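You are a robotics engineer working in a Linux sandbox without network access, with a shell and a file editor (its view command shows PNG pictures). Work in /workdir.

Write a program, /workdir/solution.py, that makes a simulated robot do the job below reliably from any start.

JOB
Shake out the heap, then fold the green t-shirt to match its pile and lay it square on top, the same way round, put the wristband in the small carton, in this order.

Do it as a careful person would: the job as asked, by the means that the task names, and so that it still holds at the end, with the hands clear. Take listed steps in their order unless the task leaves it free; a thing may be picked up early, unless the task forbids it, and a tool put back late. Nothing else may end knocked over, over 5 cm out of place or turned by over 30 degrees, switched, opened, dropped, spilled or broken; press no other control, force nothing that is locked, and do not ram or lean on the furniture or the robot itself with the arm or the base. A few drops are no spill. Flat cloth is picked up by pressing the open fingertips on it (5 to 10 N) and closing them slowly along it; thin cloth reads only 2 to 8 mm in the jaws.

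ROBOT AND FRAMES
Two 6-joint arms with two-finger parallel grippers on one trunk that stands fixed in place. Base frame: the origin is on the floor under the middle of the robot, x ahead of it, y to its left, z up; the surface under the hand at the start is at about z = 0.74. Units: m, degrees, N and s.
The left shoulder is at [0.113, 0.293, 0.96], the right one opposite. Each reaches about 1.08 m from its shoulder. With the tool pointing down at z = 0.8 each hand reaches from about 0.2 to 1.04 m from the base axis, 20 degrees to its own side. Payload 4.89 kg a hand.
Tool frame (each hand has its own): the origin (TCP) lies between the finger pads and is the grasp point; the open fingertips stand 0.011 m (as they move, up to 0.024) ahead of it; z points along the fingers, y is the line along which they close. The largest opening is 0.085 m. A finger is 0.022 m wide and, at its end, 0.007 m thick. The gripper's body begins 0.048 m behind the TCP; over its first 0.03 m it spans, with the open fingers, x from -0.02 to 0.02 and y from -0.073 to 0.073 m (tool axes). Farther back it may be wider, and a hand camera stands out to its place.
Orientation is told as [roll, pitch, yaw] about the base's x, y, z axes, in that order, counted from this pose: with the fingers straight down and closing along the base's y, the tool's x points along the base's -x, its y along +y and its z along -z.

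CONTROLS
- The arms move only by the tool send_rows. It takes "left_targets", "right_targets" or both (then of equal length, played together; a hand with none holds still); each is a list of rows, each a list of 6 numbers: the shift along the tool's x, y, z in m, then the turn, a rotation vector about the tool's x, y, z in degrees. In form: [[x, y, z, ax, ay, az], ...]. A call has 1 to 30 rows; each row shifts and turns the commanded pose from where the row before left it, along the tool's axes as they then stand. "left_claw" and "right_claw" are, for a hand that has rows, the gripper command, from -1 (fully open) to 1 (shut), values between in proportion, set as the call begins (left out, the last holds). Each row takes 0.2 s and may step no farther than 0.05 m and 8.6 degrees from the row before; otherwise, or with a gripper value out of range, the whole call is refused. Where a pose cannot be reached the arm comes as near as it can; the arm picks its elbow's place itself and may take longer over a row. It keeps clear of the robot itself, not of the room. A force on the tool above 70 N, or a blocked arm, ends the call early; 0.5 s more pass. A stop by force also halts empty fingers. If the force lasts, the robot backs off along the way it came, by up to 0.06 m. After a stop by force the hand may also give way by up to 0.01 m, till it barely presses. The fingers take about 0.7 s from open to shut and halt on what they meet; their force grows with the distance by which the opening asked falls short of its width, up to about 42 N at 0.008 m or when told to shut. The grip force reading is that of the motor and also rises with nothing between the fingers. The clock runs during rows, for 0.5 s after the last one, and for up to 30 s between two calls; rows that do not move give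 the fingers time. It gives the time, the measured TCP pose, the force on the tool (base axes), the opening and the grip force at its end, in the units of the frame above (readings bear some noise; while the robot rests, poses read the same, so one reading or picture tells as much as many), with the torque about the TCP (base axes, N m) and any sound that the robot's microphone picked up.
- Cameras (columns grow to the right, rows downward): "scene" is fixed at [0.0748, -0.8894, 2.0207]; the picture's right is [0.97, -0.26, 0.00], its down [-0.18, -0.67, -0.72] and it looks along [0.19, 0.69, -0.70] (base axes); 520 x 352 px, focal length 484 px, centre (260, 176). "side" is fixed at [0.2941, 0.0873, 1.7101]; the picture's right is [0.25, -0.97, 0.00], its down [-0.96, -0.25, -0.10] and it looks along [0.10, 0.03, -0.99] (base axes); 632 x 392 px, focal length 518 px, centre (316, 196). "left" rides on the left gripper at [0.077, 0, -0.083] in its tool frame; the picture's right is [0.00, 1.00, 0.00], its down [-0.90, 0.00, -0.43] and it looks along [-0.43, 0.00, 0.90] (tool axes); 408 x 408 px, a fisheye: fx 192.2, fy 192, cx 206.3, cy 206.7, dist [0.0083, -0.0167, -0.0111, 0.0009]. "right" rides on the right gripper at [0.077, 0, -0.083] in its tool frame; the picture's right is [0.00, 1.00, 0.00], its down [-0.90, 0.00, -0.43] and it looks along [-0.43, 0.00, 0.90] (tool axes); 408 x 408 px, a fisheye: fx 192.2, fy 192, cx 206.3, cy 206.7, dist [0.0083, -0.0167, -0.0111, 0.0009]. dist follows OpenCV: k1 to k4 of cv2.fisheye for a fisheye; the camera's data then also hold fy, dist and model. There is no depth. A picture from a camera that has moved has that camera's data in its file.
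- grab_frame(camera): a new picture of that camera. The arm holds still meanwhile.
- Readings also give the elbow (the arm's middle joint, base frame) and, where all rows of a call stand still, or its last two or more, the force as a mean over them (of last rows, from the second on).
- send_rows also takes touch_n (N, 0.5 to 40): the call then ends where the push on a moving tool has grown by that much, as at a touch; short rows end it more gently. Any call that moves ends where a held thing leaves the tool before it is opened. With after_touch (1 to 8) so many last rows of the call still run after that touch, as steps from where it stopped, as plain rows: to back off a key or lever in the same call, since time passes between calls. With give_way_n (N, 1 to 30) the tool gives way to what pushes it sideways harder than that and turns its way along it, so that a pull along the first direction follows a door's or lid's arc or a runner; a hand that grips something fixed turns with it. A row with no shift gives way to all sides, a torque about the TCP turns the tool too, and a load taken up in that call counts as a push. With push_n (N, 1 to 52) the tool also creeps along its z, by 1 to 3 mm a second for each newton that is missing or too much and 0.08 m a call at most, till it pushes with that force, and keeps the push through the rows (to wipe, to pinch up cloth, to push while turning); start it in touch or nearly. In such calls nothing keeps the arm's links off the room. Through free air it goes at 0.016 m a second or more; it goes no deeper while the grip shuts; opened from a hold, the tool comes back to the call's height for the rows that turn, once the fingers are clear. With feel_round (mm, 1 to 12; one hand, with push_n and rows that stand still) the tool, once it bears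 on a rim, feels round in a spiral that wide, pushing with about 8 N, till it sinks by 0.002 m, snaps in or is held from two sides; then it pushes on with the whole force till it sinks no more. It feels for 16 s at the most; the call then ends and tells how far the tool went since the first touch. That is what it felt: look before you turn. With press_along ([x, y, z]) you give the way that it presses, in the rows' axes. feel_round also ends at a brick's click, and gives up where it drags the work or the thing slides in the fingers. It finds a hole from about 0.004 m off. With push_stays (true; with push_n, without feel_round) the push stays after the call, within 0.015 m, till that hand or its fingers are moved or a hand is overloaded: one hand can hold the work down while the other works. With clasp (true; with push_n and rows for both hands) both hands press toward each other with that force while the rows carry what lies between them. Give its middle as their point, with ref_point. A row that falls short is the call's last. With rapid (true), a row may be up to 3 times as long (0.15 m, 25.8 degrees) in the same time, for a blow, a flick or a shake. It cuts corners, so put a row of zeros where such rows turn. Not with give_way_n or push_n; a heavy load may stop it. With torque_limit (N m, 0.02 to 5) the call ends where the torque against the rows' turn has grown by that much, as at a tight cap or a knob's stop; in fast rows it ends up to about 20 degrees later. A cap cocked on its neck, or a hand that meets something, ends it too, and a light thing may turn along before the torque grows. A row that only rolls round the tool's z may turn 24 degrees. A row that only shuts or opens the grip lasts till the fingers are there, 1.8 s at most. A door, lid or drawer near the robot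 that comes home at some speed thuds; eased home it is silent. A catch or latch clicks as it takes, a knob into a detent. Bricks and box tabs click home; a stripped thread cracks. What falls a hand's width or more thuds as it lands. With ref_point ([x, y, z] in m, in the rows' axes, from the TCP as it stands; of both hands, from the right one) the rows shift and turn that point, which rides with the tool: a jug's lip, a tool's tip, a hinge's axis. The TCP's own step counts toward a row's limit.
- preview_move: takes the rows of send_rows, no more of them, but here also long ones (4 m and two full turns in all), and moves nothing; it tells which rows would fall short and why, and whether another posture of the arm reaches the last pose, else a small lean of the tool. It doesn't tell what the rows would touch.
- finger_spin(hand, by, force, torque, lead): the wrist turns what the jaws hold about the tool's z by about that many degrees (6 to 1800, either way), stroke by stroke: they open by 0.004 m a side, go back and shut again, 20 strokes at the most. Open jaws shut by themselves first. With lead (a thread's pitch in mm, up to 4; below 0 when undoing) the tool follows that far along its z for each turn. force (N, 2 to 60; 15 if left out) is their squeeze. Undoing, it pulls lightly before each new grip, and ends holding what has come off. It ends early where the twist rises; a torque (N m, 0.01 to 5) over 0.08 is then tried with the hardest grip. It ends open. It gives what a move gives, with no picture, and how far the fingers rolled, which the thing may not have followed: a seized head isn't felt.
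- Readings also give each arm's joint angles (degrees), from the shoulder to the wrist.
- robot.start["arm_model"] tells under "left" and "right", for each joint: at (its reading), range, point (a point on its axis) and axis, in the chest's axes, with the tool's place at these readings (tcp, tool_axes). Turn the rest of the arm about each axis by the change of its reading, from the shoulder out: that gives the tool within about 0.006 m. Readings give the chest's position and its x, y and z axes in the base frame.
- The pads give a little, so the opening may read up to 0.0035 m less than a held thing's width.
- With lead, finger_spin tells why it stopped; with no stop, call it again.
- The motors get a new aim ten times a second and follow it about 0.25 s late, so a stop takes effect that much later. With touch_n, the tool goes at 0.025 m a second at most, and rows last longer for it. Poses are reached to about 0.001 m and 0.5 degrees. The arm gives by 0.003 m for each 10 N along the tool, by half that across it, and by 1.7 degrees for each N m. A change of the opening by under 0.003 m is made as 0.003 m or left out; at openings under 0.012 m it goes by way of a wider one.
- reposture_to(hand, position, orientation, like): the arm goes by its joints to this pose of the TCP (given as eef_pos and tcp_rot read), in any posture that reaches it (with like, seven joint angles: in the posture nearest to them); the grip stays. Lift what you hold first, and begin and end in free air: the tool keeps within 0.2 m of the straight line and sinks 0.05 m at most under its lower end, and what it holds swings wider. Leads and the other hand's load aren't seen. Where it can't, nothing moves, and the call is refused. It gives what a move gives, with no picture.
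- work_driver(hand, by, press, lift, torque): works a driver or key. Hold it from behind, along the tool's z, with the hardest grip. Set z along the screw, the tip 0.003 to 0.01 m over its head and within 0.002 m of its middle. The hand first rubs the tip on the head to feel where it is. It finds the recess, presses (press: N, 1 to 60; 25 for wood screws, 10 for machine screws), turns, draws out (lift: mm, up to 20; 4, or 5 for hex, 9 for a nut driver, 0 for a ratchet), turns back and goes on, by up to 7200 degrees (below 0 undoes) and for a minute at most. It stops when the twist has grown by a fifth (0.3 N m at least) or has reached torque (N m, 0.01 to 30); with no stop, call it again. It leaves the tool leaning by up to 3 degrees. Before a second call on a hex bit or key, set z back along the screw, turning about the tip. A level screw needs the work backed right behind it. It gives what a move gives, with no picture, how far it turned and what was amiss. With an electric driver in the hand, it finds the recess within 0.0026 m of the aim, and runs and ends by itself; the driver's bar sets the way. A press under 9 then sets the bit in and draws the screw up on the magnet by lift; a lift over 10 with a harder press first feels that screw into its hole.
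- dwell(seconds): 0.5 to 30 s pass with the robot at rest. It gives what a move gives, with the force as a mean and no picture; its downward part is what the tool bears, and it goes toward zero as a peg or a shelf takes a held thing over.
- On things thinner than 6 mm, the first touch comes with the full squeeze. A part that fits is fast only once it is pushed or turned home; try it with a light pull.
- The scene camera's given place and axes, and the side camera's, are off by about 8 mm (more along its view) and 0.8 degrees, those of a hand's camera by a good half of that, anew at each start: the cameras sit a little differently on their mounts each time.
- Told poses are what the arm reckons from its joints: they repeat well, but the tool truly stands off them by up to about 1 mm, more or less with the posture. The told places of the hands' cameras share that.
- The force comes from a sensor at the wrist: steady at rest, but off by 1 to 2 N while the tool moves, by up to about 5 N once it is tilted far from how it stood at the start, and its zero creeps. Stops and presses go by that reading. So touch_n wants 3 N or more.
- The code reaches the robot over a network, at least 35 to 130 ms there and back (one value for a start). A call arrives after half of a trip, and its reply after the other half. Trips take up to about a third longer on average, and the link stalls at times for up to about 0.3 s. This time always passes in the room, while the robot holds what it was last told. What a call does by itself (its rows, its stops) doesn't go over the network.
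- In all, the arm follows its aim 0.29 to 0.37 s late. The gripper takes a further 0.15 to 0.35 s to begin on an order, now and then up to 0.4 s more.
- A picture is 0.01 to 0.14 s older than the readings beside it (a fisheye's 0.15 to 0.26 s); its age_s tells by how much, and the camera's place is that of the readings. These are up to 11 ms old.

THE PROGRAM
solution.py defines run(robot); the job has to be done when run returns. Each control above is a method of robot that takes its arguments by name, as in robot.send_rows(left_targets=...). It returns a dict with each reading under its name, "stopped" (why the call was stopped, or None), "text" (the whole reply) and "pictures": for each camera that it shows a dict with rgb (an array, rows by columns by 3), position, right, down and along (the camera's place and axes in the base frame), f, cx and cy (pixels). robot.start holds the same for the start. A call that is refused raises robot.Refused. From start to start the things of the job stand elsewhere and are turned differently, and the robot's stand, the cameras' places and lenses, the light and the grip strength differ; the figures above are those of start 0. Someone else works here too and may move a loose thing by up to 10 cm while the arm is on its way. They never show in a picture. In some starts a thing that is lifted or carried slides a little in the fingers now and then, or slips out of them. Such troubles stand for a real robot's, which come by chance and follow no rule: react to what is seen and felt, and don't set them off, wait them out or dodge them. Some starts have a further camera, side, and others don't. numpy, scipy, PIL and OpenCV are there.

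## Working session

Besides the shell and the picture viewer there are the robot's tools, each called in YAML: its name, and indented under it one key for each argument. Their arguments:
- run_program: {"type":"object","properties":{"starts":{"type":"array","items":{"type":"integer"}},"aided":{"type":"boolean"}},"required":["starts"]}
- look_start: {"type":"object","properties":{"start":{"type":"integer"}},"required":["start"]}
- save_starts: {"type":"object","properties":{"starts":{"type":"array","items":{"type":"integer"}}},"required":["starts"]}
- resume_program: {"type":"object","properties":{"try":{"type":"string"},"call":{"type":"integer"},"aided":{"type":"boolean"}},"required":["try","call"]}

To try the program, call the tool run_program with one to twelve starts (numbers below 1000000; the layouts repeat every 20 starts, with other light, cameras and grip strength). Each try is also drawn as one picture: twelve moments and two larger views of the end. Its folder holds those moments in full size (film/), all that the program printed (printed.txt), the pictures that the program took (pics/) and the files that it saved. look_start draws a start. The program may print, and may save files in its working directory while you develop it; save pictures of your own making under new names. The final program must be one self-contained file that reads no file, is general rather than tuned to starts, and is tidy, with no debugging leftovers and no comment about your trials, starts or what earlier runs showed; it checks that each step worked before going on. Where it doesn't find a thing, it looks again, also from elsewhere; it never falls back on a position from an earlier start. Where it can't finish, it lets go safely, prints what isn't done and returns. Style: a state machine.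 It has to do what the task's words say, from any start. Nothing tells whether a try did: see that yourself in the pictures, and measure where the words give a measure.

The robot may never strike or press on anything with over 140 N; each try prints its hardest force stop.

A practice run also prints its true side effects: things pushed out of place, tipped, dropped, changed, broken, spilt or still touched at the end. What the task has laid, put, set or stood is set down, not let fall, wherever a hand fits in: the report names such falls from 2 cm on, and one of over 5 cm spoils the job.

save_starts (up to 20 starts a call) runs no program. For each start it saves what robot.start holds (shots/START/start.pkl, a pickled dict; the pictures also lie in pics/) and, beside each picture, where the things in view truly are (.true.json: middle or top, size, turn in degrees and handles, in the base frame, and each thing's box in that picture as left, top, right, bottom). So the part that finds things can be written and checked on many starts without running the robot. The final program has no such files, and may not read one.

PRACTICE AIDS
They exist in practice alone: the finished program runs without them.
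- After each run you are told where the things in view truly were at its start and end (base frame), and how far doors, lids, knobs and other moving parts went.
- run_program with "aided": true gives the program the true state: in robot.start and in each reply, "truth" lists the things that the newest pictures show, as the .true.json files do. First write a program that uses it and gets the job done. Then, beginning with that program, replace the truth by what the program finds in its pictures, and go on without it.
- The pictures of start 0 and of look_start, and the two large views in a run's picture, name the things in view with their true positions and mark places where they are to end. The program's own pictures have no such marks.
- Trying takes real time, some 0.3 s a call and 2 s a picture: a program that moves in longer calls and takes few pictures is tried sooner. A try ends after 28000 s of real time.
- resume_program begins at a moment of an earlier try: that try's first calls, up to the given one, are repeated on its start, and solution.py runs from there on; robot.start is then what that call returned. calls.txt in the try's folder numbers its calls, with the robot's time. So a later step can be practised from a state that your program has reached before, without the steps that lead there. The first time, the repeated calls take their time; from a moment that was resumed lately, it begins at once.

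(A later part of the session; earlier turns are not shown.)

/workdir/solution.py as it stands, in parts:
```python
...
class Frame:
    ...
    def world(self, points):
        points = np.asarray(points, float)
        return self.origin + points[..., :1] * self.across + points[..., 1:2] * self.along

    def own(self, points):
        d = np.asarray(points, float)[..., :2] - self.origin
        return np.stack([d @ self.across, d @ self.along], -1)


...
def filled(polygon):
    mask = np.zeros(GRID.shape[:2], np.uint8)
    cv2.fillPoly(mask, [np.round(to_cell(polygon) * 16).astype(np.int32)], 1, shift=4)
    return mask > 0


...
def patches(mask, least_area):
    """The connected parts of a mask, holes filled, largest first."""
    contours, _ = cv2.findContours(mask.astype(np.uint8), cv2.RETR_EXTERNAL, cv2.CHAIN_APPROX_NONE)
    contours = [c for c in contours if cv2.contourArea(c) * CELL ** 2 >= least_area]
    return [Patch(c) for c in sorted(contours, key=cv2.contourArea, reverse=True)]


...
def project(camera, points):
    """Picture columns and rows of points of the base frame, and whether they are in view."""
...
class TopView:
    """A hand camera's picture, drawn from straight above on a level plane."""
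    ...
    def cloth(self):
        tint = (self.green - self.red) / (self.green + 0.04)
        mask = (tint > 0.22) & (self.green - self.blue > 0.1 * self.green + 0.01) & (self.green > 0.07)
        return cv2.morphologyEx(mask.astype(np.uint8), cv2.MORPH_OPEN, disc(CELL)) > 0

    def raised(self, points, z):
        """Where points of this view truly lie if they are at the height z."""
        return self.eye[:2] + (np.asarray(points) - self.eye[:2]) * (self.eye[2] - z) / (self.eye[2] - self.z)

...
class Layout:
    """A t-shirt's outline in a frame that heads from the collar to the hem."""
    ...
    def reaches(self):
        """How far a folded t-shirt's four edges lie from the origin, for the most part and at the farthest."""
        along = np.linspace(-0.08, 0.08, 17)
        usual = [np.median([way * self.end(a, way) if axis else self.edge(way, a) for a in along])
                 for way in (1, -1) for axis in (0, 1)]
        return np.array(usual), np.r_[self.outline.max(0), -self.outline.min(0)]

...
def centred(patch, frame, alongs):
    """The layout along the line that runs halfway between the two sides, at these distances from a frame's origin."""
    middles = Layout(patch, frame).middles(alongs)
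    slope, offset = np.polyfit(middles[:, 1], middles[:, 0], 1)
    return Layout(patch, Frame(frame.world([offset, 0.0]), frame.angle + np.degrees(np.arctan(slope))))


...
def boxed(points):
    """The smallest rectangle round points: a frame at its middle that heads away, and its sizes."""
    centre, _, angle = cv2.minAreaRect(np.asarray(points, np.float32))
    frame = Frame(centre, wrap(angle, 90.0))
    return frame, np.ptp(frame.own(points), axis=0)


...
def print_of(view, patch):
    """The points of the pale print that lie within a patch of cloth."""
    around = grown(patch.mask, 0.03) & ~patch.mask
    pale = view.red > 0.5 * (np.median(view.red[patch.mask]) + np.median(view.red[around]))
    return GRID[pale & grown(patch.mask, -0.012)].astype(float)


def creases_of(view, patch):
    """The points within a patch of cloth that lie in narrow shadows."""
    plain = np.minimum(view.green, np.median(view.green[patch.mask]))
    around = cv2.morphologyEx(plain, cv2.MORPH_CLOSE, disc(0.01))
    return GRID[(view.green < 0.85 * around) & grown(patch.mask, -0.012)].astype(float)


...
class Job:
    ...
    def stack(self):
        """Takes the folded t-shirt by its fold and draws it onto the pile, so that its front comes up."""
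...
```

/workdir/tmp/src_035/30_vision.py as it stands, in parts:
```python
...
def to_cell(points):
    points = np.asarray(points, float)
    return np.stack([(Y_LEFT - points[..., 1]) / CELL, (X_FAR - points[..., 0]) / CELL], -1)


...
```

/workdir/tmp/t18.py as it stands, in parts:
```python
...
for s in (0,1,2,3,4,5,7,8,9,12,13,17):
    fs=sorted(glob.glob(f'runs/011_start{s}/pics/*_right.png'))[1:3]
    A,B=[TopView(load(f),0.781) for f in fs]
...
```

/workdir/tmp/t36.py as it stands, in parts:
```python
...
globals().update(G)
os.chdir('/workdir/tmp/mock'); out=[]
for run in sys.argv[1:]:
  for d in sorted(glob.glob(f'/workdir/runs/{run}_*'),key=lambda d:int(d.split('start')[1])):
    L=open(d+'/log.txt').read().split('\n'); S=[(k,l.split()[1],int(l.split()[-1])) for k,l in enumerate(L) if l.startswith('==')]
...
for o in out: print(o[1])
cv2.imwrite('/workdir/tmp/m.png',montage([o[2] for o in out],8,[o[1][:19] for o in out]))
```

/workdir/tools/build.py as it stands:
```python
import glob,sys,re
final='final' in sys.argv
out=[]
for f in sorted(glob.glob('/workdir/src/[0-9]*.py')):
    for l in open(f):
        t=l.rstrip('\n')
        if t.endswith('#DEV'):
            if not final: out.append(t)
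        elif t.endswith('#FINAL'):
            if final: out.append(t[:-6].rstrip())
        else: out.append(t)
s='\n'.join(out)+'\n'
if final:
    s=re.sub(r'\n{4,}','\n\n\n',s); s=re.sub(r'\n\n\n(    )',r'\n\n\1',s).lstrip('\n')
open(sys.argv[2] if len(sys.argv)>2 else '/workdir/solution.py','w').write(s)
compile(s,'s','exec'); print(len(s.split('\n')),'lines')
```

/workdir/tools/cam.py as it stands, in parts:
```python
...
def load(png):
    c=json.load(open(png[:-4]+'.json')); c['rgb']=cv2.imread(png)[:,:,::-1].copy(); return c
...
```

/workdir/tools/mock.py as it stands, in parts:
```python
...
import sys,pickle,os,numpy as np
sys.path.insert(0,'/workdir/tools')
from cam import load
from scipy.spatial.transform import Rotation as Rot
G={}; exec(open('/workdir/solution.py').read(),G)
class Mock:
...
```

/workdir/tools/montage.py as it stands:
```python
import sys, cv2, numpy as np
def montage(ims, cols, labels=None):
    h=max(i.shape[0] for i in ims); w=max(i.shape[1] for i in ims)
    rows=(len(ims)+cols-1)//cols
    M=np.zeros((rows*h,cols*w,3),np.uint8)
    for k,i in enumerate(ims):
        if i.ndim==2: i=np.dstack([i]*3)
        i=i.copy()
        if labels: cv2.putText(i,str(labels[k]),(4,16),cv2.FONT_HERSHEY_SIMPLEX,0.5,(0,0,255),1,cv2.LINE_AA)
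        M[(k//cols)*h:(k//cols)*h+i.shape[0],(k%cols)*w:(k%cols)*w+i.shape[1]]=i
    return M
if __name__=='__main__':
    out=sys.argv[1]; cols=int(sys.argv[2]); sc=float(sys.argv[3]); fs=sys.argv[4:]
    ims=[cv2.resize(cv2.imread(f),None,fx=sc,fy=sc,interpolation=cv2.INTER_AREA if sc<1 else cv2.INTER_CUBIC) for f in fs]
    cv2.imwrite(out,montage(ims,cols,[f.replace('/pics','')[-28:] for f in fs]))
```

View /workdir/runs/035_start171/film.png

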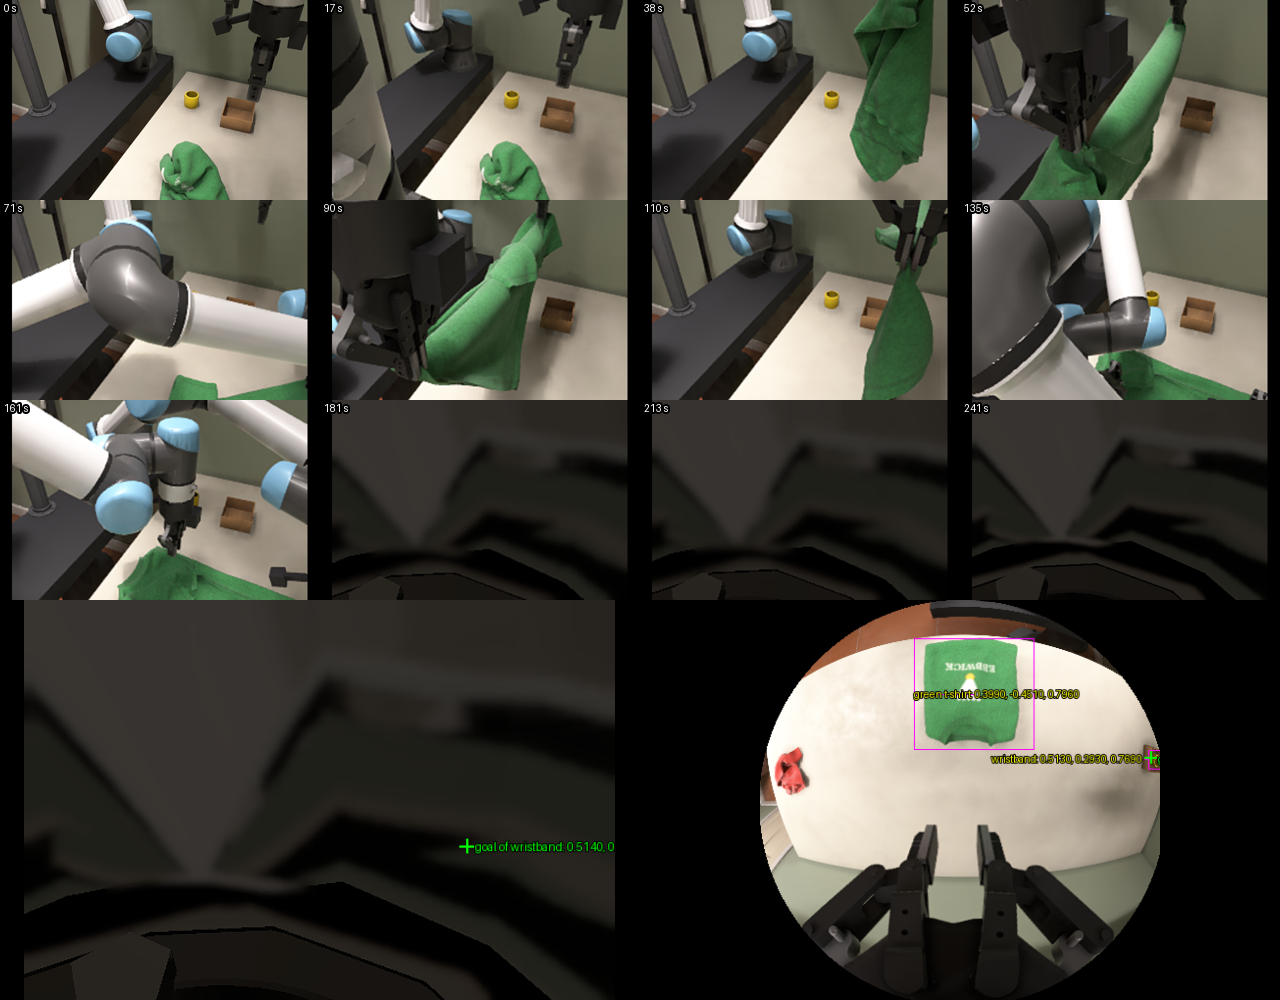

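```bash
cd /workdir; python tools/build.py dev tmp/devbuild.py; sed -i "s#/workdir/solution.py#/workdir/tmp/devbuild.py#" tools/mock.py; cat > tmp/t40.py <<'E'
# pile before / stack after, top-down, from an unaided run's own pictures
import sys,os,glob; sys.path.insert(0,'/workdir/tools')
from mock import *
from montage import montage
globals().update(G)
os.chdir('/workdir/tmp/mock'); ims=[];lab=[]
for run in sys.argv[1:]:
  for d in sorted(glob.glob(f'/workdir/runs/{run}_*'),key=lambda d:int(d.split('start')[1])):
    R=sorted(glob.glob(d+'/pics/*_right.png')); R=[r for r in R if '/000_' not in r]
    v0=TopView(load(R[0]),0.781); p=[p for p in sorted(patches(v0.cloth(),0.03),key=lambda p:p.centre[1])][0]
    fr,size=boxed(p.outline); fr=centred(p,fr,np.linspace(-0.08,0.08,17)).frame
    v=TopView(load(R[-1]),0.801); s=min(patches(v.cloth(),0.008),key=lambda p:np.linalg.norm(p.centre-fr.origin))
    placed=lambda q:v.raised(q,v.z-0.125*fr.own(q)[:,1:])
    us,fa=Layout(patches(filled(placed(s.outline)),0)[0],fr).reaches(); ed=np.tile([0.1075,0.122],2)
    pr=fr.own(placed(print_of(v,s)))
    print(d.split('/')[-1],'usual',(1000*(us-ed)).round(),'farthest',(1000*(fa-ed)).round(),'size',(1000*(us[:2]+us[2:])).round(),'print',(1000*pr.mean(0)).round(),'creases',np.sum(fr.own(creases_of(v,s))[:,1]<0.055))
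    a=np.stack(np.meshgrid(np.linspace(0.16,-0.16,300),np.linspace(0.16,-0.16,300)),-1)
    c=load(R[-1]); w=fr.world(a); col,row,_=project(c,np.dstack([w,0.801-0.125*np.clip(a[...,1],-0.12,0.12)]).astype('f4'))
    im=cv2.remap(np.asarray(c['rgb'])[:,:,::-1].copy(),col.astype('f4'),row.astype('f4'),cv2.INTER_CUBIC)
    k=lambda x:int(round(150-x/0.32*300)); cv2.rectangle(im,(k(0.1075),k(0.122)),(k(-0.1075),k(-0.122)),(0,0,255),1)
    ims.append(im); lab.append(d.split('start')[1])
cv2.imwrite('/workdir/tmp/m.png',montage(ims,4,lab))
E
python tmp/t40.py 035; python - <<'E'
import json,glob
for d in sorted(glob.glob('/workdir/runs/035_*')):
    c=json.load(open(d+'/pics/000_scene.json')); print(d[-3:],c['position'],[json.load(open(f))['position'] for f in glob.glob(d+'/pics/000_side.json')])
E
```

```text
1364 lines
035_start160 usual [ 2.  3. -2. -1.] farthest [ 5. 11.  3.  4.] size [216. 246.] print [ 16. -25.] creases 0
035_start161 usual [ -6. -10.  -7.   1.] farthest [-2. -3.  0.  3.] size [202. 235.] print [  1. -40.] creases 0
035_start162 usual [-10.  -5.  -5.  -3.] farthest [-8.  4. -1. -2.] size [200. 236.] print [ -1. -32.] creases 0
035_start163 usual [ 5.  3. -8. -2.] farthest [13. 12. -4.  0.] size [212. 245.] print [ -2. -17.] creases 0
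035_start164 usual [-10.  -4.  -9.  -1.] farthest [-1.  3. -7.  3.] size [196. 239.] print [ -4. -35.] creases 0
035_start165 usual [ -8.   1. -10.  -3.] farthest [-2.  9. -6.  0.] size [197. 242.] print [  8. -23.] creases 0
035_start166 usual [ -0.  -4. -10.  -3.] farthest [11.  7. -9.  1.] size [205. 237.] print [  7. -29.] creases 0
035_start167 usual [-5.  2. -4. -2.] farthest [-1.  9. -2.  0.] size [205. 244.] print [ 13. -29.] creases 0
035_start168 usual [-5.  4. -2. -1.] farthest [ 4. 11.  0.  3.] size [207. 247.] print [  2. -25.] creases 3
035_start169 usual [-8.  1. -6. -4.] farthest [-3. 12. -4.  1.] size [201. 241.] print [  9. -25.] creases 0
035_start170 usual [-5. -5. -6. -4.] farthest [-2.  1. -3.  3.] size [204. 235.] print [  9. -32.] creases 0
035_start171 usual [-6.  3. -2. -5.] farthest [-0. 11. -1.  0.] size [206. 242.] print [ -5. -18.] creases 0
160 [0.4612, 0.1599, 1.7049] [[0.5366, -0.5528, 1.1968]]
161 [0.2145, -0.3086, 1.5415] [[-0.0486, 0.0661, 1.9819]]
162 [0.2367, -0.3098, 1.52] [[0.5444, 0.1911, 2.038]]
163 [0.8937, -0.2916, 1.8096] [[0.1696, 0.0804, 1.6867]]
164 [0.297, -0.4818, 1.3555] [[0.0499, 0.1289, 1.6358]]
165 [0.5359, -0.4566, 1.3739] [[0.2177, 0.2397, 1.7121]]
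166 [0.1469, 0.1342, 1.7035] [[0.1588, -0.5733, 1.226]]
167 [0.4257, -0.4874, 1.3423] [[0.059, 0.2789, 1.6259]]
168 [0.9142, -0.3268, 1.8062] [[0.1848, 0.1155, 1.7258]]
169 [0.3435, -0.5546, 1.783] [[0.0579, 0.1255, 1.6231]]
170 [0.2283, -0.8544, 2.0898] [[0.1647, 0.2052, 1.7043]]
171 [0.574, -0.4755, 1.3529] [[0.2007, 0.1226, 1.6901]]
```

View /workdir/tmp/m.png

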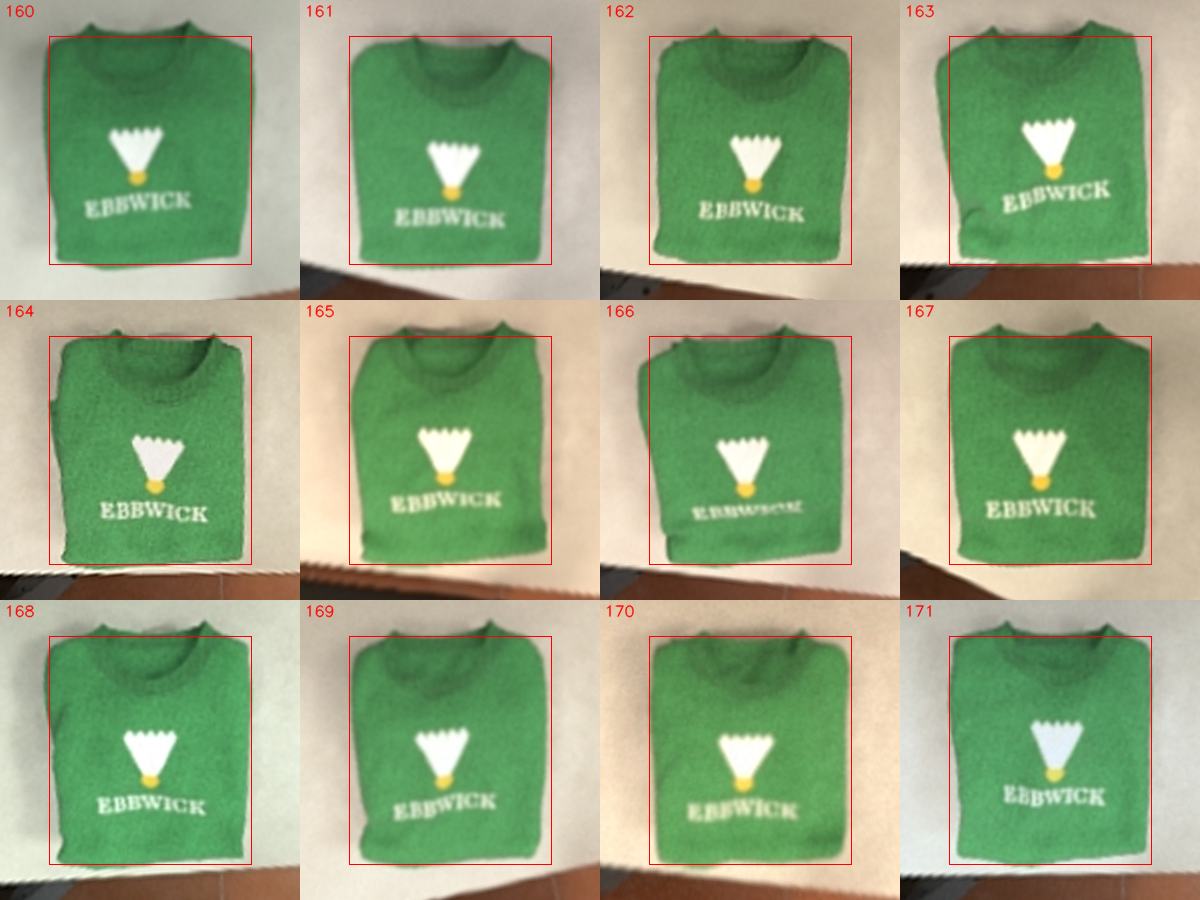

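```bash
cd /workdir; cat > tmp/t41.py <<'E'
# all hand pictures of a try, top-down
import sys,os,glob; sys.path.insert(0,'/workdir/tools')
from mock import *
from montage import montage
globals().update(G)
d=glob.glob('/workdir/runs/'+sys.argv[1])[0]; ims=[];lab=[]
T=[l.split()[1] for l in open(d+'/calls.txt') if 'grab_frame' in l]
P=[f for f in sorted(glob.glob(d+'/pics/*.png')) if '/000_' not in f]
lo,hi=(float(sys.argv[2]),float(sys.argv[3])) if len(sys.argv)>3 else (0,1e9)
skip=sys.argv[4] if len(sys.argv)>4 else 'zzz'
for t,f in zip(T,P):
    if not lo<=float(t)<=hi or skip in f: continue
    c=load(f); v=TopView(c,0.745); im=np.clip(v.colour[:,:,::-1]*200,0,255).astype('u1')
    u=int(np.clip(to_cell(np.array(c['position'][:2]))[0],160,600)); ims.append(cv2.resize(im[140:490,u-160:u+160],None,fx=0.62,fy=0.62,interpolation=cv2.INTER_AREA)); lab.append(t+f.split('_')[-1][0])
cv2.imwrite('/workdir/tmp/'+(sys.argv[5] if len(sys.argv)>5 else 'm.png'),montage(ims,7,lab))
E
python tmp/t41.py 035_start163 30 600 zzz m.png; python tmp/t41.py 035_start170 30 440 right m2.png
```

```text
(no output)
```

View /workdir/tmp/m.png

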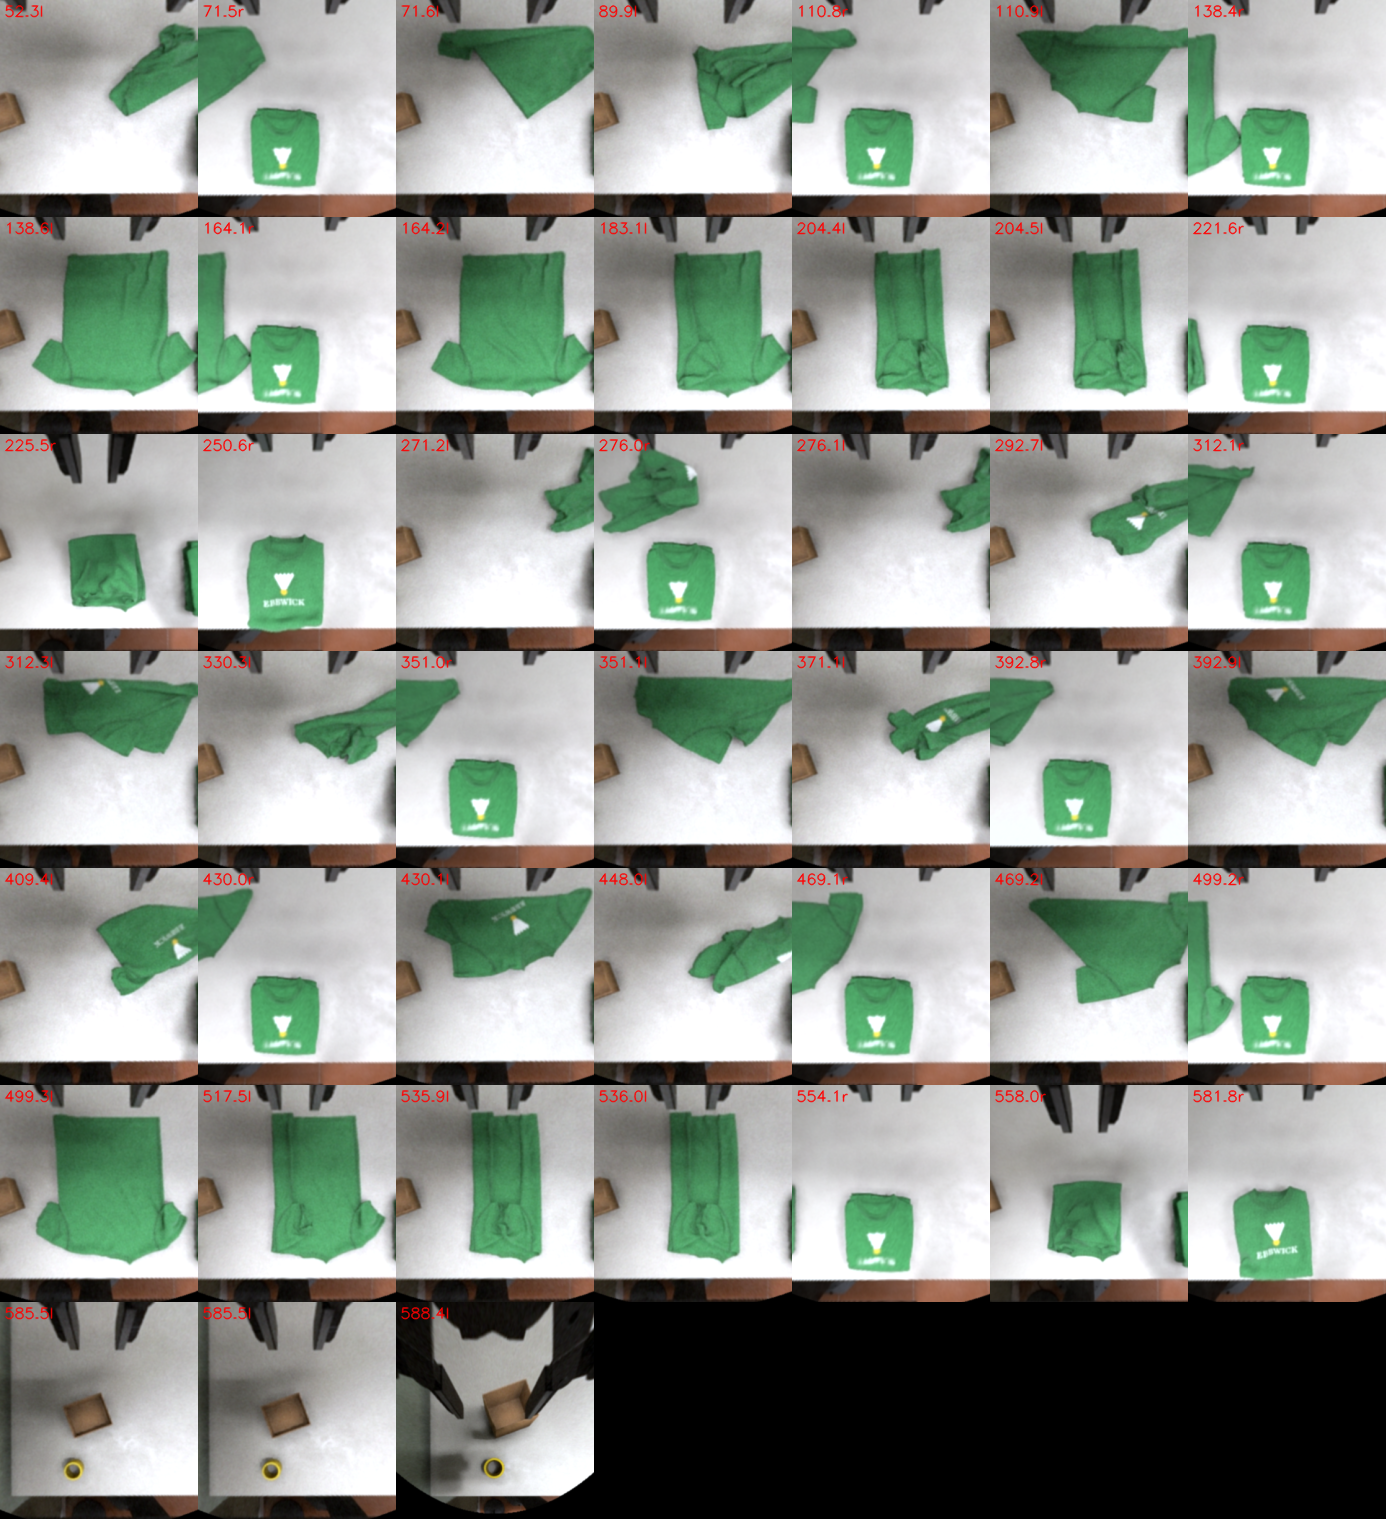

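View /workdir/tmp/m2.png

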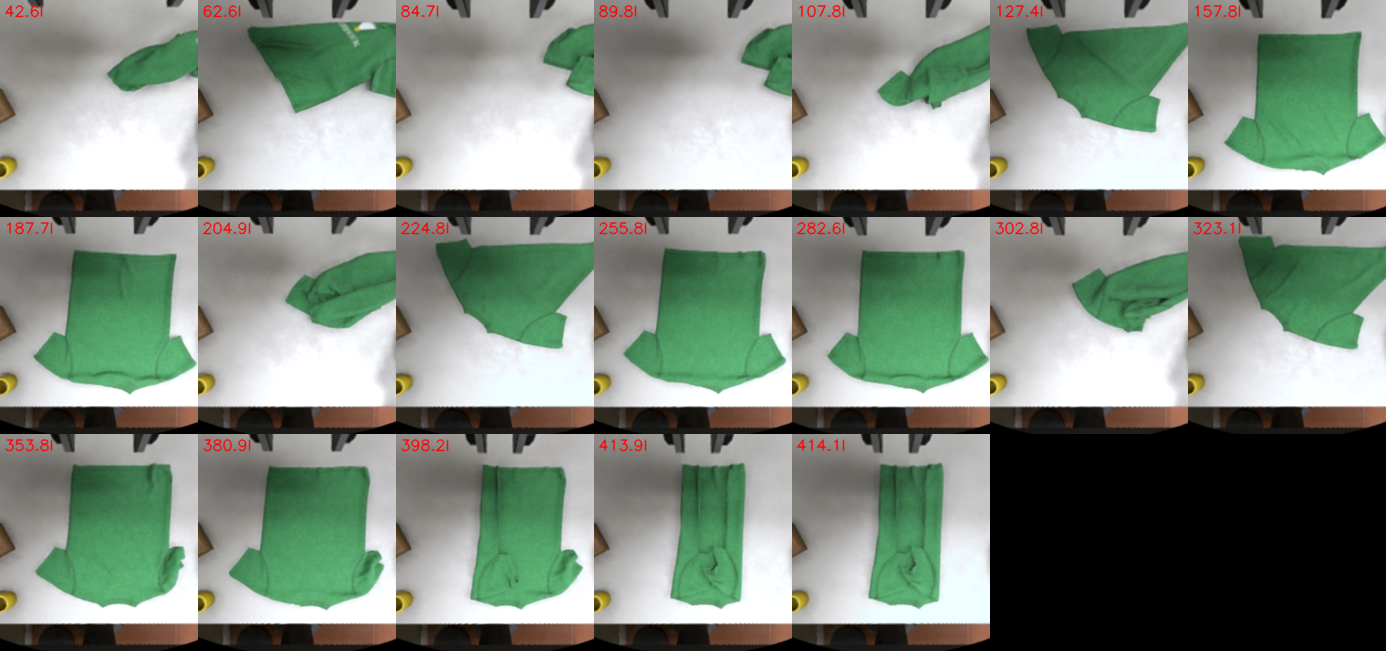

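run_program:
  starts: [172,173,174,175,176,177,178,179,232,237,253,279]
  aided: false

```text
start 172: the program ran to its end; ended at 323 s after 180 calls; force stops 0; side effects: none; picture: runs/036_start172/film.png
truly, at the start (base frame, m): green t-shirt middle [0.475, -0.042, 0.777], its own corners (two of the hem, then the upper outer ends) [[0.487, -0.11, 0.742], [0.457, -0.065, 0.742], [0.465, 0.069, 0.741], [0.538, -0.056, 0.745]], the middle of its top edge [0.482, -0.008, 0.797], 16% lying open; wristband middle [0.349, 0.336, 0.765], turned -121.0 degrees; band carton top [0.512, 0.328, 0.744], turned -77.0 degrees; small carton middle [0.512, 0.328, 0.765], turned -77.0 degrees
truly, at the end (base frame, m): green t-shirt middle [0.4, -0.437, 0.796], its own corners (two of the hem, then the upper outer ends) [[0.484, -0.389, 0.796], [0.493, -0.48, 0.783], [0.45, -0.394, 0.8], [0.445, -0.444, 0.791]], the middle of its top edge [0.536, -0.418, 0.782], 29% lying open; wristband middle [0.514, 0.332, 0.769], turned -107.0 degrees; band carton top [0.512, 0.328, 0.744], turned -77.0 degrees; folded green t-shirt middle [0.414, -0.441, 0.771], turned -88.0 degrees; folded green t-shirt middle [0.423, -0.435, 0.75], turned -90.0 degrees
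shake: stopped in row 1 (right hand): the held thing left the tool; the commanded pose is now the measured one
Done.

start 173: the program ran to its end; ended at 245 s after 140 calls; force stops 0; side effects: none; picture: runs/036_start173/film.png
truly, at the start (base frame, m): green t-shirt middle [0.505, 0.082, 0.777], its own corners (two of the hem, then the upper outer ends) [[0.493, 0.15, 0.742], [0.523, 0.105, 0.742], [0.515, -0.029, 0.741], [0.442, 0.096, 0.745]], the middle of its top edge [0.498, 0.048, 0.797], 16% lying open; wristband middle [0.38, 0.408, 0.765], turned -78.0 degrees; band carton top [0.533, 0.443, 0.744], turned -75.0 degrees; small carton middle [0.533, 0.443, 0.765], turned -75.0 degrees
truly, at the end (base frame, m): green t-shirt middle [0.431, -0.338, 0.796], its own corners (two of the hem, then the upper outer ends) [[0.527, -0.279, 0.79], [0.504, -0.392, 0.787], [0.475, -0.324, 0.786], [0.484, -0.365, 0.804]], the middle of its top edge [0.567, -0.344, 0.782], 30% lying open; wristband middle [0.535, 0.444, 0.769], turned -60.0 degrees; band carton top [0.533, 0.443, 0.744], turned -75.0 degrees; folded green t-shirt middle [0.445, -0.336, 0.771], turned -93.0 degrees; folded green t-shirt middle [0.455, -0.336, 0.75], turned -96.0 degrees
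Done.

start 174: the program ran to its end; ended at 245 s after 137 calls; force stops 0; side effects: none; picture: runs/036_start174/film.png
truly, at the start (base frame, m): green t-shirt middle [0.475, -0.042, 0.777], its own corners (two of the hem, then the upper outer ends) [[0.487, -0.11, 0.742], [0.457, -0.065, 0.742], [0.465, 0.069, 0.741], [0.538, -0.056, 0.745]], the middle of its top edge [0.482, -0.008, 0.797], 16% lying open; wristband middle [0.321, 0.316, 0.765], turned -97.0 degrees; band carton top [0.481, 0.329, 0.744], turned -65.0 degrees; small carton middle [0.481, 0.329, 0.765], turned -65.0 degrees
truly, at the end (base frame, m): green t-shirt middle [0.422, -0.414, 0.797], its own corners (two of the hem, then the upper outer ends) [[0.503, -0.363, 0.788], [0.497, -0.486, 0.783], [0.481, -0.447, 0.788], [0.491, -0.44, 0.795]], the middle of its top edge [0.562, -0.426, 0.78], 29% lying open; wristband middle [0.483, 0.328, 0.769], turned -71.0 degrees; band carton top [0.481, 0.329, 0.744], turned -65.0 degrees; folded green t-shirt middle [0.44, -0.42, 0.771], turned -97.0 degrees; folded green t-shirt middle [0.449, -0.424, 0.75], turned -100.0 degrees
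Done.

start 175: the program ran to its end; ended at 1803 s after 850 calls; force stops 3, the hardest at 70 N; side effects: none; picture: runs/036_start175/film.png
truly, at the start (base frame, m): green t-shirt middle [0.424, -0.02, 0.775], its own corners (two of the hem, then the upper outer ends) [[0.343, -0.015, 0.742], [0.419, 0.003, 0.741], [0.441, -0.118, 0.741], [0.363, 0.053, 0.743]], the middle of its top edge [0.515, -0.073, 0.741], 17% lying open; wristband middle [0.335, 0.302, 0.765], turned -119.0 degrees; band carton top [0.47, 0.353, 0.744], turned -71.0 degrees; small carton middle [0.47, 0.353, 0.765], turned -71.0 degrees
truly, at the end (base frame, m): green t-shirt middle [0.616, 0.004, 0.76], its own corners (two of the hem, then the upper outer ends) [[0.644, 0.143, 0.772], [0.534, 0.155, 0.742], [0.611, 0.166, 0.741], [0.64, -0.25, 0.751]], the middle of its top edge [0.611, -0.035, 0.781], 25% lying open; wristband middle [0.335, 0.302, 0.765], turned -119.0 degrees; band carton top [0.47, 0.353, 0.744], turned -71.0 degrees; folded green t-shirt middle [0.365, -0.432, 0.771], turned -95.0 degrees; folded green t-shirt middle [0.374, -0.434, 0.75], turned -98.0 degrees
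spread: stopped in row 1 (left hand): the force on the tool passed its limit at 70 N (the readings are from after the stop); the commanded pose is now the measured one
spread: stopped in row 1 (left hand): the force on the tool passed its limit at 70 N (the readings are from after the stop); the commanded pose is now the measured one
spread: stopped in row 1 (left hand): the force on the tool passed its limit at 70 N (the readings are from after the stop); the commanded pose is now the measured one
Not done: shaking out the heap; folding the t-shirt; laying it on its pile; putting the wristband in the carton

start 176: the program ran to its end; ended at 335 s after 182 calls; force stops 0; side effects: none; picture: runs/036_start176/film.png
truly, at the start (base frame, m): green t-shirt middle [0.474, -0.02, 0.775], its own corners (two of the hem, then the upper outer ends) [[0.393, -0.015, 0.742], [0.469, 0.003, 0.741], [0.491, -0.118, 0.741], [0.413, 0.053, 0.743]], the middle of its top edge [0.565, -0.073, 0.741], 17% lying open; wristband middle [0.319, 0.338, 0.765], turned -73.0 degrees; band carton top [0.495, 0.312, 0.744], turned -104.0 degrees; small carton middle [0.495, 0.312, 0.765], turned -104.0 degrees
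truly, at the end (base frame, m): green t-shirt middle [0.408, -0.435, 0.797], its own corners (two of the hem, then the upper outer ends) [[0.471, -0.355, 0.791], [0.514, -0.458, 0.794], [0.447, -0.397, 0.793], [0.486, -0.455, 0.808]], the middle of its top edge [0.538, -0.412, 0.781], 28% lying open; wristband middle [0.495, 0.314, 0.769], turned -85.0 degrees; band carton top [0.496, 0.312, 0.744], turned -104.0 degrees; folded green t-shirt middle [0.419, -0.432, 0.771], turned -74.0 degrees; folded green t-shirt middle [0.429, -0.419, 0.75], turned -76.0 degrees
Done.

start 177: the program ran to its end; ended at 1328 s after 686 calls; force stops 0; side effects: none; picture: runs/036_start177/film.png
truly, at the start (base frame, m): green t-shirt middle [0.406, -0.04, 0.775], its own corners (two of the hem, then the upper outer ends) [[0.487, -0.045, 0.742], [0.411, -0.063, 0.741], [0.389, 0.058, 0.741], [0.467, -0.113, 0.743]], the middle of its top edge [0.315, 0.013, 0.741], 17% lying open; wristband middle [0.319, 0.274, 0.765], turned -84.0 degrees; band carton top [0.432, 0.293, 0.744], turned -81.0 degrees; small carton middle [0.432, 0.293, 0.765], turned -81.0 degrees
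truly, at the end (base frame, m): green t-shirt middle [0.65, -0.112, 0.746], its own corners (two of the hem, then the upper outer ends) [[0.562, -0.06, 0.749], [0.763, 0.149, 0.742], [0.46, 0.042, 0.741], [0.737, -0.378, 0.76]], the middle of its top edge [0.52, -0.23, 0.742], 64% lying open; wristband middle [0.319, 0.274, 0.765], turned -84.0 degrees; band carton top [0.432, 0.293, 0.744], turned -81.0 degrees; folded green t-shirt middle [0.35, -0.429, 0.771], turned -87.0 degrees
spread: the right arm would meet the room at [ 0.79 -0.22  1.2 ]
spread: the right arm would meet the room at [ 0.79 -0.24  1.2 ]
spread: the right arm would meet the room at [ 0.79 -0.22  1.2 ]
spread: the right arm would meet the room at [ 0.79 -0.24  1.2 ]
spread: the right arm would meet the room at [ 0.79 -0.22  1.2 ]
spread: the right arm would meet the room at [ 0.79 -0.22  1.2 ]
spread: the right arm would meet the room at [ 0.79 -0.22  1.2 ]
spread: the right arm would meet the room at [ 0.79 -0.23  1.2 ]
spread: the right arm would meet the room at [ 0.79 -0.22  1.2 ]
Not done: shaking out the heap; folding the t-shirt; laying it on its pile; putting the wristband in the carton

start 178: the program ran to its end; ended at 245 s after 138 calls; force stops 0; side effects: none; picture: runs/036_start178/film.png
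truly, at the start (base frame, m): green t-shirt middle [0.455, -0.018, 0.777], its own corners (two of the hem, then the upper outer ends) [[0.443, 0.05, 0.742], [0.473, 0.005, 0.742], [0.465, -0.129, 0.741], [0.392, -0.004, 0.745]], the middle of its top edge [0.448, -0.052, 0.797], 16% lying open; wristband middle [0.335, 0.325, 0.765], turned -90.0 degrees; band carton top [0.461, 0.324, 0.744], turned -105.0 degrees; small carton middle [0.461, 0.324, 0.765], turned -105.0 degrees
truly, at the end (base frame, m): green t-shirt middle [0.408, -0.425, 0.797], its own corners (two of the hem, then the upper outer ends) [[0.484, -0.377, 0.786], [0.508, -0.451, 0.792], [0.452, -0.457, 0.79], [0.463, -0.452, 0.802]], the middle of its top edge [0.547, -0.418, 0.781], 28% lying open; wristband middle [0.462, 0.325, 0.769], turned -112.0 degrees; band carton top [0.461, 0.324, 0.744], turned -105.0 degrees; folded green t-shirt middle [0.423, -0.423, 0.771], turned -87.0 degrees; folded green t-shirt middle [0.433, -0.417, 0.75], turned -89.0 degrees
Done.

start 179: the program ran to its end; ended at 244 s after 139 calls; force stops 0; side effects: none; picture: runs/036_start179/film.png
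truly, at the start (base frame, m): green t-shirt middle [0.474, -0.02, 0.775], its own corners (two of the hem, then the upper outer ends) [[0.393, -0.015, 0.742], [0.469, 0.003, 0.741], [0.491, -0.118, 0.741], [0.413, 0.053, 0.743]], the middle of its top edge [0.565, -0.073, 0.741], 17% lying open; wristband middle [0.317, 0.274, 0.765], turned -70.0 degrees; band carton top [0.472, 0.297, 0.744], turned -125.0 degrees; small carton middle [0.472, 0.297, 0.765], turned -125.0 degrees
truly, at the end (base frame, m): green t-shirt middle [0.425, -0.461, 0.795], its own corners (two of the hem, then the upper outer ends) [[0.53, -0.412, 0.788], [0.515, -0.522, 0.789], [0.485, -0.487, 0.794], [0.453, -0.478, 0.796]], the middle of its top edge [0.553, -0.477, 0.78], 29% lying open; wristband middle [0.473, 0.298, 0.769], turned -107.0 degrees; band carton top [0.472, 0.297, 0.744], turned -125.0 degrees; folded green t-shirt middle [0.433, -0.463, 0.771], turned -96.0 degrees; folded green t-shirt middle [0.442, -0.465, 0.75], turned -98.0 degrees
Done.

start 232: the program ran to its end; ended at 575 s after 310 calls; force stops 1, the hardest at 70 N; side effects: none; picture: runs/036_start232/film.png
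truly, at the start (base frame, m): green t-shirt middle [0.475, -0.042, 0.777], its own corners (two of the hem, then the upper outer ends) [[0.487, -0.11, 0.742], [0.457, -0.065, 0.742], [0.465, 0.069, 0.741], [0.538, -0.056, 0.745]], the middle of its top edge [0.482, -0.008, 0.797], 16% lying open; wristband middle [0.349, 0.336, 0.765], turned -121.0 degrees; band carton top [0.512, 0.328, 0.744], turned -77.0 degrees; small carton middle [0.512, 0.328, 0.765], turned -77.0 degrees
truly, at the end (base frame, m): green t-shirt middle [0.398, -0.442, 0.796], its own corners (two of the hem, then the upper outer ends) [[0.501, -0.4, 0.791], [0.489, -0.476, 0.788], [0.455, -0.402, 0.793], [0.434, -0.477, 0.799]], the middle of its top edge [0.526, -0.427, 0.783], 27% lying open; wristband middle [0.509, 0.325, 0.769], turned -98.0 degrees; band carton top [0.512, 0.328, 0.744], turned -77.0 degrees; folded green t-shirt middle [0.413, -0.441, 0.771], turned -88.0 degrees; folded green t-shirt middle [0.422, -0.435, 0.75], turned -90.0 degrees
shake: stopped in row 1 (right hand): the held thing left the tool; the commanded pose is now the measured one
inspect: the t-shirt does not lie neatly on the pile and is done again
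fold_side: stopped in row 1 (left hand): the force on the tool passed its limit at 70 N (the readings are from after the stop); the commanded pose is now the measured one
put_band: stopped in row 4 (left hand): the held thing left the tool; the commanded pose is now the measured one
Done.

start 237: the program ran to its end; ended at 543 s after 284 calls; force stops 1, the hardest at 70 N; side effects: none; picture: runs/036_start237/film.png
truly, at the start (base frame, m): green t-shirt middle [0.406, -0.04, 0.775], its own corners (two of the hem, then the upper outer ends) [[0.487, -0.044, 0.742], [0.411, -0.063, 0.741], [0.389, 0.058, 0.741], [0.467, -0.113, 0.743]], the middle of its top edge [0.315, 0.013, 0.741], 17% lying open; wristband middle [0.319, 0.274, 0.765], turned -84.0 degrees; band carton top [0.432, 0.293, 0.744], turned -81.0 degrees; small carton middle [0.432, 0.293, 0.765], turned -81.0 degrees
truly, at the end (base frame, m): green t-shirt middle [0.344, -0.43, 0.797], its own corners (two of the hem, then the upper outer ends) [[0.413, -0.375, 0.784], [0.422, -0.451, 0.788], [0.402, -0.421, 0.786], [0.355, -0.381, 0.803]], the middle of its top edge [0.482, -0.426, 0.766], 29% lying open; wristband middle [0.43, 0.291, 0.769], turned -68.0 degrees; band carton top [0.432, 0.293, 0.744], turned -81.0 degrees; folded green t-shirt middle [0.35, -0.429, 0.771], turned -87.0 degrees; folded green t-shirt middle [0.361, -0.423, 0.75], turned -89.0 degrees
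inspect: the t-shirt does not lie neatly on the pile and is done again
fold_side: stopped in row 1 (left hand): the force on the tool passed its limit at 70 N (the readings are from after the stop); the commanded pose is now the measured one
Done.

start 253: the program ran to its end; ended at 283 s after 157 calls; force stops 0; side effects: none; picture: runs/036_start253/film.png
truly, at the start (base frame, m): green t-shirt middle [0.505, 0.082, 0.777], its own corners (two of the hem, then the upper outer ends) [[0.493, 0.15, 0.742], [0.523, 0.105, 0.742], [0.515, -0.029, 0.741], [0.442, 0.096, 0.745]], the middle of its top edge [0.498, 0.048, 0.797], 16% lying open; wristband middle [0.38, 0.408, 0.765], turned -78.0 degrees; band carton top [0.533, 0.443, 0.744], turned -75.0 degrees; small carton middle [0.533, 0.443, 0.765], turned -75.0 degrees
truly, at the end (base frame, m): green t-shirt middle [0.434, -0.335, 0.796], its own corners (two of the hem, then the upper outer ends) [[0.51, -0.301, 0.802], [0.526, -0.382, 0.787], [0.487, -0.33, 0.796], [0.459, -0.31, 0.801]], the middle of its top edge [0.566, -0.349, 0.782], 29% lying open; wristband middle [0.535, 0.446, 0.769], turned -61.0 degrees; band carton top [0.533, 0.442, 0.744], turned -75.0 degrees; folded green t-shirt middle [0.446, -0.336, 0.771], turned -94.0 degrees; folded green t-shirt middle [0.455, -0.336, 0.75], turned -96.0 degrees
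Done.

start 279: the program ran to its end; ended at 291 s after 168 calls; force stops 0; side effects: none; picture: runs/036_start279/film.png
truly, at the start (base frame, m): green t-shirt middle [0.474, -0.02, 0.775], its own corners (two of the hem, then the upper outer ends) [[0.393, -0.015, 0.742], [0.469, 0.003, 0.741], [0.491, -0.118, 0.741], [0.413, 0.053, 0.743]], the middle of its top edge [0.565, -0.073, 0.741], 17% lying open; wristband middle [0.317, 0.274, 0.765], turned -70.0 degrees; band carton top [0.472, 0.297, 0.744], turned -125.0 degrees; small carton middle [0.472, 0.297, 0.765], turned -125.0 degrees
truly, at the end (base frame, m): green t-shirt middle [0.413, -0.458, 0.797], its own corners (two of the hem, then the upper outer ends) [[0.514, -0.432, 0.792], [0.497, -0.511, 0.788], [0.463, -0.411, 0.799], [0.468, -0.473, 0.802]], the middle of its top edge [0.547, -0.465, 0.783], 26% lying open; wristband middle [0.473, 0.296, 0.769], turned -104.0 degrees; band carton top [0.473, 0.297, 0.744], turned -125.0 degrees; folded green t-shirt middle [0.43, -0.463, 0.771], turned -96.0 degrees; folded green t-shirt middle [0.44, -0.465, 0.75], turned -98.0 degrees
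Done.
```

```bash
cd /workdir; python tmp/t41.py 036_start175 0 900 right m.png; python tmp/t41.py 036_start175 900 2000 right m2.png
```

```text
(no output)
```

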